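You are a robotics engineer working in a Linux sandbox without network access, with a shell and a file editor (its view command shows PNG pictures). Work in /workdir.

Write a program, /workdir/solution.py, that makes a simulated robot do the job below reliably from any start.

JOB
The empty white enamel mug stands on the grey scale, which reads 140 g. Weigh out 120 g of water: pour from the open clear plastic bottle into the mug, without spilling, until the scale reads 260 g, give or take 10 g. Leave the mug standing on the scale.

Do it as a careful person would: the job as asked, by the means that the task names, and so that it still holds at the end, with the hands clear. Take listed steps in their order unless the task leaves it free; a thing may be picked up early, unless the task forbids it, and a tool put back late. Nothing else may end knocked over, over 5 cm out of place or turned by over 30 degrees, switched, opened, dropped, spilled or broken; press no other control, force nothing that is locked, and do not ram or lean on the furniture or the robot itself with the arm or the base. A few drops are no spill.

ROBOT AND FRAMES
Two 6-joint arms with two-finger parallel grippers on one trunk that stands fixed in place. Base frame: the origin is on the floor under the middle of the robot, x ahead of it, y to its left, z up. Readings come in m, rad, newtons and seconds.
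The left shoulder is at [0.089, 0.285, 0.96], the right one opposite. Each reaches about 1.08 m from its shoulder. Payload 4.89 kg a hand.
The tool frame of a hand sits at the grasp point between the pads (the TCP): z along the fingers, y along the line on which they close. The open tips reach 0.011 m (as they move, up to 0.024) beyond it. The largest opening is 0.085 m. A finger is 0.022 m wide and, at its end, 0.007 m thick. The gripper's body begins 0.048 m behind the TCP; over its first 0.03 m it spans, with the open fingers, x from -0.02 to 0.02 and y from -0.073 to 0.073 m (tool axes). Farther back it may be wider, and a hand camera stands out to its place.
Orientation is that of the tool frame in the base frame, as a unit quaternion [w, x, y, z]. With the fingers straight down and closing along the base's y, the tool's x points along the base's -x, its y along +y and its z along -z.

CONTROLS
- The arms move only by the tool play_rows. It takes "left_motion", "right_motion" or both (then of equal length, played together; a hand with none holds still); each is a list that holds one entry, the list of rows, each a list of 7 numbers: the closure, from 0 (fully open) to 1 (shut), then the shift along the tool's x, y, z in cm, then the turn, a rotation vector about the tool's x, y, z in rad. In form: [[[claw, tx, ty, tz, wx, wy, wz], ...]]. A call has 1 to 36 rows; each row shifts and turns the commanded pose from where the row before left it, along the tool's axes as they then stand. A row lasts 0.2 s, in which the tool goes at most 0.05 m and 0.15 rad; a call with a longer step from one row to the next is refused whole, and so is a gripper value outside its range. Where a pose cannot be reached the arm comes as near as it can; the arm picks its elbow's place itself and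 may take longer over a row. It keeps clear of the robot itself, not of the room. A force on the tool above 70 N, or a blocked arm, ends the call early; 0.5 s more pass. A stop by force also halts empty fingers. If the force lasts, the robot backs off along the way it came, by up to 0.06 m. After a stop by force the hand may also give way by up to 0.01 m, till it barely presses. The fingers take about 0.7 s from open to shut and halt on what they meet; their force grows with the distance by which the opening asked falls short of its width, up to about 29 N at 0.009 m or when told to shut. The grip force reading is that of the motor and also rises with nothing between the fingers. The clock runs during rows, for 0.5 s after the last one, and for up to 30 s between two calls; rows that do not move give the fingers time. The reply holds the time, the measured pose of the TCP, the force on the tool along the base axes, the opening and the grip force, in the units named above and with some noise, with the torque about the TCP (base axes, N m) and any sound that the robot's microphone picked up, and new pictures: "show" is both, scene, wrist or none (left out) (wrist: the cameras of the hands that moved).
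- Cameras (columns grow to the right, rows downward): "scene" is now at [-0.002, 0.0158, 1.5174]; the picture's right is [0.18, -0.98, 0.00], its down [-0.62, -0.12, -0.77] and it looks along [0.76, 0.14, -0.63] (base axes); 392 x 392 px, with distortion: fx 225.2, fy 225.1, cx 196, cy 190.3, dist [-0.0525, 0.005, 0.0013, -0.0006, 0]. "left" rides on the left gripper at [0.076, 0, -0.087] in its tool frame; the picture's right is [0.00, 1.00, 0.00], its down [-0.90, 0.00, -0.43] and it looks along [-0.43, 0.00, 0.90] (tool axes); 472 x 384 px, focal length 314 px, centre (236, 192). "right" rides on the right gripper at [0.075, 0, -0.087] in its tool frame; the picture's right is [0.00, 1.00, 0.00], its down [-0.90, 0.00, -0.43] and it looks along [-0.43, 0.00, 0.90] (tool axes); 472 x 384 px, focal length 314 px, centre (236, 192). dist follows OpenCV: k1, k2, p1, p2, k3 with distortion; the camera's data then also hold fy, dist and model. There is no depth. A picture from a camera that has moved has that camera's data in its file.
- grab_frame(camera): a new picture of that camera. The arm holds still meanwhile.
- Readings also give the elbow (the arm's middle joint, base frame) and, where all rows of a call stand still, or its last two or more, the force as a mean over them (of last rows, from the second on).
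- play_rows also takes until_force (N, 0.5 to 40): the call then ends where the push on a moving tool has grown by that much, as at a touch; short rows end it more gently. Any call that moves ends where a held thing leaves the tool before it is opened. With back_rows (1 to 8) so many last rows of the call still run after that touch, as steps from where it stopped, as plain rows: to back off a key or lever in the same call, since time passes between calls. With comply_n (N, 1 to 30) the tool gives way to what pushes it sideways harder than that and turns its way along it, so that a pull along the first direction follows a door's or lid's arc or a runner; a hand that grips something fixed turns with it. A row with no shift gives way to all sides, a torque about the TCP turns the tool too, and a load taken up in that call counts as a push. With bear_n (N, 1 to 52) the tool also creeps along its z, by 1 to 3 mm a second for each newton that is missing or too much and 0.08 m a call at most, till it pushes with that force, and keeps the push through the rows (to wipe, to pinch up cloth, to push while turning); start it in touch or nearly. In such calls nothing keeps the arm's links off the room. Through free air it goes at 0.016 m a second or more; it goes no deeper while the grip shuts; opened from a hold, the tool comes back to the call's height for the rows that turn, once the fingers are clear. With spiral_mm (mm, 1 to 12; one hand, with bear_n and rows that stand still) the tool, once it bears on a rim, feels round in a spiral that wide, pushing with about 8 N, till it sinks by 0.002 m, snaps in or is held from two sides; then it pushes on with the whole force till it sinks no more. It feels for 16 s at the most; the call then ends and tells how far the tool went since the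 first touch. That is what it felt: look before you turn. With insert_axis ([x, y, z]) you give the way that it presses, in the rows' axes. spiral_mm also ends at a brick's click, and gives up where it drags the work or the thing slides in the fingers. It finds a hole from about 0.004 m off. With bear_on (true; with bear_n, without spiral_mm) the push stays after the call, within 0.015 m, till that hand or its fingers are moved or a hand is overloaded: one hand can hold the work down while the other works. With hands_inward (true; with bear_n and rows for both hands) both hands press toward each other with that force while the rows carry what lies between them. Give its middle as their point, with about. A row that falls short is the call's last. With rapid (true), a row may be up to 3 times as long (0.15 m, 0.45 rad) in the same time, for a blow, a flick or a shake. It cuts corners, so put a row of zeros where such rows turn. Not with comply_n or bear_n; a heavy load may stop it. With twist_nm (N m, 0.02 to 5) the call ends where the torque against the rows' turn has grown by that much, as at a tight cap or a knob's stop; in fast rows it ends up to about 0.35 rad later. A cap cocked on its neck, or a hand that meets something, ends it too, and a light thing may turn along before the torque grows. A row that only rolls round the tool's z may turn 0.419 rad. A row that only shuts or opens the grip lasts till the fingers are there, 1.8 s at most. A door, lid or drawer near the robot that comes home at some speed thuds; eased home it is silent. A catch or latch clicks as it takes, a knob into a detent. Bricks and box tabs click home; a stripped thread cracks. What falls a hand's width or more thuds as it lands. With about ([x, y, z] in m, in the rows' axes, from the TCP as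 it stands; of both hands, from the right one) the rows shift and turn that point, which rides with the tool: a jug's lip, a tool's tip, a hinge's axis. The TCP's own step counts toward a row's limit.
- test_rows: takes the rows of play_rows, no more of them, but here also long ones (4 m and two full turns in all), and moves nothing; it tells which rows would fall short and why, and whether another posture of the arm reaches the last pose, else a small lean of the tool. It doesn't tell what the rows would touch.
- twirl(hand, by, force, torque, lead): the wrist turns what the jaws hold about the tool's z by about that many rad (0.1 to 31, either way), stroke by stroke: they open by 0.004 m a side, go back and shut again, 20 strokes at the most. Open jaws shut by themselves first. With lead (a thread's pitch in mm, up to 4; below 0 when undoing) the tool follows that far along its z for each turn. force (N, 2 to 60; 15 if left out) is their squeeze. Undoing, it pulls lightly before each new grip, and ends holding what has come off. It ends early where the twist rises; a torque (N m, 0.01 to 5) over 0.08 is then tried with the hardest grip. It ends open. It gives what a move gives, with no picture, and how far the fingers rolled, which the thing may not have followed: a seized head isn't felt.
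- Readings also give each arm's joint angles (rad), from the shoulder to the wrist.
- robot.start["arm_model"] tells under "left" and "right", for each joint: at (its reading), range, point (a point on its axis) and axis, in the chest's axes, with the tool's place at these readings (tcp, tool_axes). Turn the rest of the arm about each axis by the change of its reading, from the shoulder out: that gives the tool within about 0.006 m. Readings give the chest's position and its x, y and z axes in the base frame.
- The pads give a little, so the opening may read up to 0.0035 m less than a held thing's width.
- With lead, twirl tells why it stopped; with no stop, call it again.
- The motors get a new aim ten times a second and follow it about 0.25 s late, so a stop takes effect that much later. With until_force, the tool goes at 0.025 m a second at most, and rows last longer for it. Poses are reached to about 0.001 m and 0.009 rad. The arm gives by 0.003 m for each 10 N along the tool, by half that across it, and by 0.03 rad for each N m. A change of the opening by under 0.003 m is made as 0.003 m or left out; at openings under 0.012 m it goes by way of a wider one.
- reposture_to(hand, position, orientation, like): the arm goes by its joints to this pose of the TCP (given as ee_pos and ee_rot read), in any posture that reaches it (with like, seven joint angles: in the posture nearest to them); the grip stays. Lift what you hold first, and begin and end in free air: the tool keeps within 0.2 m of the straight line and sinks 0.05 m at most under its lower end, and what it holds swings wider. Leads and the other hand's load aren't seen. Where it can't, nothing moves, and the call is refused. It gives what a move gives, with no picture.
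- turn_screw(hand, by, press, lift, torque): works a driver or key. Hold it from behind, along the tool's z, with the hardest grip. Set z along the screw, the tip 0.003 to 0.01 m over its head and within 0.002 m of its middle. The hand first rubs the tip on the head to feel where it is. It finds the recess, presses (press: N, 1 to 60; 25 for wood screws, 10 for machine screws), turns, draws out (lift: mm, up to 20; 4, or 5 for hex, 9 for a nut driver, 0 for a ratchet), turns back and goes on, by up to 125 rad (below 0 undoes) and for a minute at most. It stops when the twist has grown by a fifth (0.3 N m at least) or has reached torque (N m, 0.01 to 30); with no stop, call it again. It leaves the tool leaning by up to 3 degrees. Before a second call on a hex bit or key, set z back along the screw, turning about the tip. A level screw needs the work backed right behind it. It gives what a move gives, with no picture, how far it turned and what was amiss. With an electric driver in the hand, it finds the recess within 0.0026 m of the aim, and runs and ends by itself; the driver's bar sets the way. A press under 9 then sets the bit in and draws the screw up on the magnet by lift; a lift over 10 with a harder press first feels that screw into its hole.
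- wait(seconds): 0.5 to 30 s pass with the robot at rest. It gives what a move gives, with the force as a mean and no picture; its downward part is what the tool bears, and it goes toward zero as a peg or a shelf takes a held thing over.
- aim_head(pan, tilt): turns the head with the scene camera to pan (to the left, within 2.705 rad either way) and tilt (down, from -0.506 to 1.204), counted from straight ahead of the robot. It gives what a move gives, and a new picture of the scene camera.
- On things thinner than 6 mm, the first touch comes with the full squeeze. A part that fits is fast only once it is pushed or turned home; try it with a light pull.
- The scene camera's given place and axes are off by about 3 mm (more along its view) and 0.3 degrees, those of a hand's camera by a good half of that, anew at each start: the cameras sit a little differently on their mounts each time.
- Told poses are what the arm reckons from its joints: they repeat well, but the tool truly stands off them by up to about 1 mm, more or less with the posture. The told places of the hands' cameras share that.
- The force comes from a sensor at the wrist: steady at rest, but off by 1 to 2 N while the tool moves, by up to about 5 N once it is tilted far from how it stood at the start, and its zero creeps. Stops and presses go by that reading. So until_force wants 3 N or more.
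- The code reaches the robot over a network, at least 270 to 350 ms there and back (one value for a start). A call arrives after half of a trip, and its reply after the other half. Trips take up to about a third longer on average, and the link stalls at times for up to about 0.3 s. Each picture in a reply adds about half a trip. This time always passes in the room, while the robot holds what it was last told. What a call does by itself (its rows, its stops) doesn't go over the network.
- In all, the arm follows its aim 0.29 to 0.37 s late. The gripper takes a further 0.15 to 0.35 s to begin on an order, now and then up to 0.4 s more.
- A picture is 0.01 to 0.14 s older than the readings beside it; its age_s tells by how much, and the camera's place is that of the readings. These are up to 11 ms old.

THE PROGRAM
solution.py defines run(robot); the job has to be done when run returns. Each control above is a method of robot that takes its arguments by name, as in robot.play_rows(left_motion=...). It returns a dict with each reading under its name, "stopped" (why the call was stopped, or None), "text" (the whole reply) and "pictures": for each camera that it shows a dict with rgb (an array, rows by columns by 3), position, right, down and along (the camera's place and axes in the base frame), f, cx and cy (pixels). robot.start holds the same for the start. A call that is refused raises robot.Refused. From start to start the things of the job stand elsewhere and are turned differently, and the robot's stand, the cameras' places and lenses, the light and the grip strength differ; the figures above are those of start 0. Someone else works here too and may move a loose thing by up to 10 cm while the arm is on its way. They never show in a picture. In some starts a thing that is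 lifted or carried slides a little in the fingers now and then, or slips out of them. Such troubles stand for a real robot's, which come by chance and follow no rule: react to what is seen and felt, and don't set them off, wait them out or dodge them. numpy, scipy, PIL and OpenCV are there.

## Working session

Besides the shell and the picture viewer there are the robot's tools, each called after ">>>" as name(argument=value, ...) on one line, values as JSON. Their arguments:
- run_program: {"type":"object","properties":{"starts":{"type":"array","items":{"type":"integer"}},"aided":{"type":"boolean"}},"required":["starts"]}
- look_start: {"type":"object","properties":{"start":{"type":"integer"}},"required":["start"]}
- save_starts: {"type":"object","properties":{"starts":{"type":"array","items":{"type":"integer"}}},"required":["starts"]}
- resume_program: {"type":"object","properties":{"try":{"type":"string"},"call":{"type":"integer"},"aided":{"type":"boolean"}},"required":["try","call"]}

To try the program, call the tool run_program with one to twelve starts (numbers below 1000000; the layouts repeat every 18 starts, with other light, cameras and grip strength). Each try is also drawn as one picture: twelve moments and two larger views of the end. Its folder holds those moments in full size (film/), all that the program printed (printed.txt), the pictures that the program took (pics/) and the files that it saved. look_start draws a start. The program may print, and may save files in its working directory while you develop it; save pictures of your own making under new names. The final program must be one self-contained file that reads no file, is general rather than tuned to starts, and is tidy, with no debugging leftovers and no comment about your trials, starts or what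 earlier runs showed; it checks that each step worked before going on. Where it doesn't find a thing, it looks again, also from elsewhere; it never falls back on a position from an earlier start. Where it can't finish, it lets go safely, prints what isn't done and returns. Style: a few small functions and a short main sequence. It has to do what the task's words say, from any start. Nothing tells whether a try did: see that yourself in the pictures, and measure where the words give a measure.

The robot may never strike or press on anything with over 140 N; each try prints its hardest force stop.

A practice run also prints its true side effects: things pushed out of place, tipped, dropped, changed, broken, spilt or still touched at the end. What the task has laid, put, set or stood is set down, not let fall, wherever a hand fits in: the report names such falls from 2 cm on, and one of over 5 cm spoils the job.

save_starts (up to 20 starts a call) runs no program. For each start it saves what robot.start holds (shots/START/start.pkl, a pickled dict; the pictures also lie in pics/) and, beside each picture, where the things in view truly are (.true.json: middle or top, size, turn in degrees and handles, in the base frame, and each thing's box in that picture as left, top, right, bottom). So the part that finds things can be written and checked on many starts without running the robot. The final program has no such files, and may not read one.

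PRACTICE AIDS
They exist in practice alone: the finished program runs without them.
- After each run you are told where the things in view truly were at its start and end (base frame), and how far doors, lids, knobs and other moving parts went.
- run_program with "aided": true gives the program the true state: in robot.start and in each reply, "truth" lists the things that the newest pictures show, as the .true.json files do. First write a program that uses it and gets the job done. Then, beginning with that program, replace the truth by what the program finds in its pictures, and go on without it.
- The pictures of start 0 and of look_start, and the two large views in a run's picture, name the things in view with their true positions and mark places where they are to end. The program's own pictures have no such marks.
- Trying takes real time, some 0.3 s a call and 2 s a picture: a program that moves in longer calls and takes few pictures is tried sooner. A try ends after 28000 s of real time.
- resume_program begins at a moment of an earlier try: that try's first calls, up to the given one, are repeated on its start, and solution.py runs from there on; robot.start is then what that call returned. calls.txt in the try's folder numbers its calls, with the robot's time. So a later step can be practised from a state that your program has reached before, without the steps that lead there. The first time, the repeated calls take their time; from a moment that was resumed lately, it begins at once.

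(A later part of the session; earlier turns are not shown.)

View /workdir/v/slips.png

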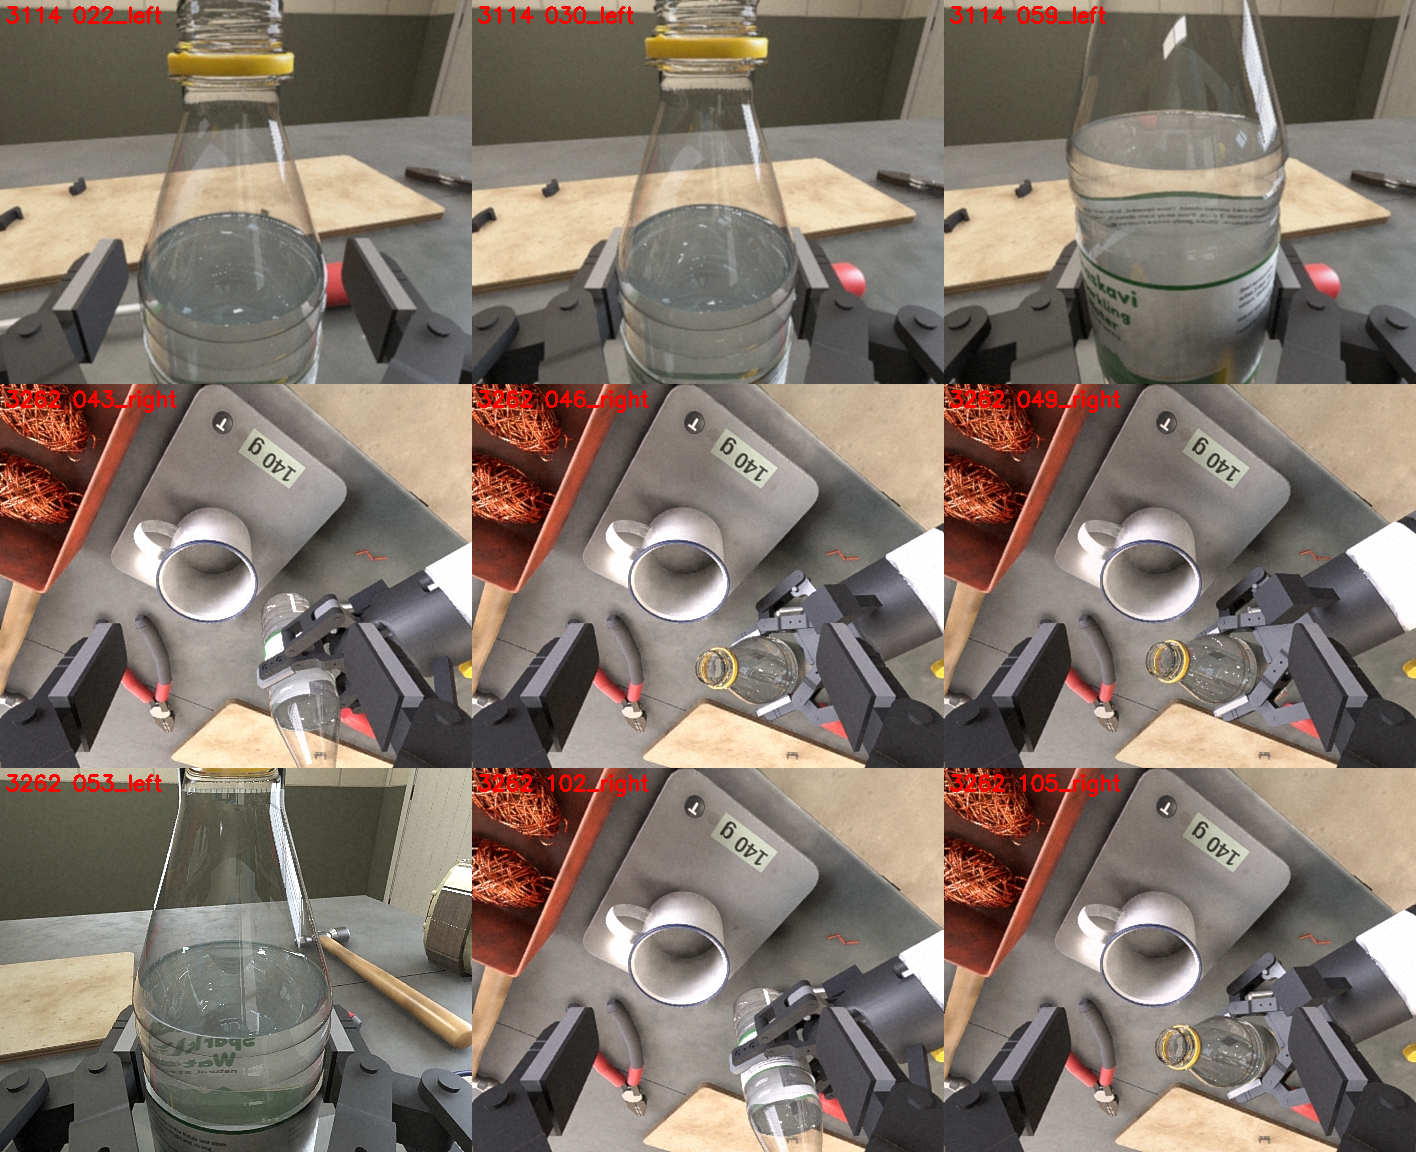

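View /workdir/runs/016_start3447/film.png

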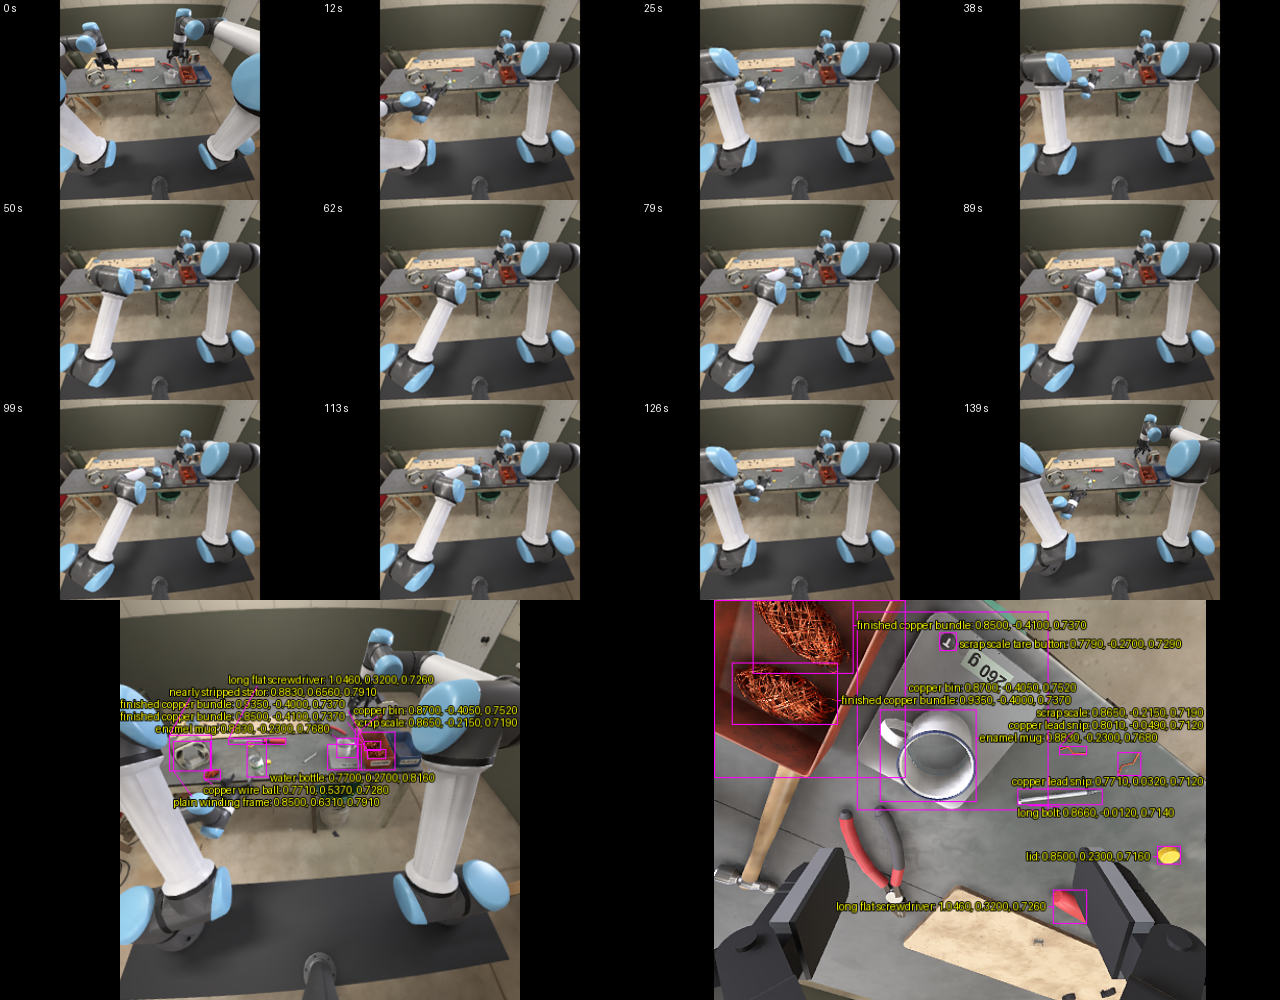

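```bash
cd /workdir && md5sum solution.py runs/01[56]_start*/solution.py | awk '{print $1}' | sort | uniq -c; grep -nE "open\(|truth|pickle|imwrite|np\.load|np\.save" solution.py; python3 -m pyflakes solution.py 2>&1 | head
```

```text
     19 1a0294ad3f568972921dc000abf2ec0d
python3.13: No module named pyflakes
```

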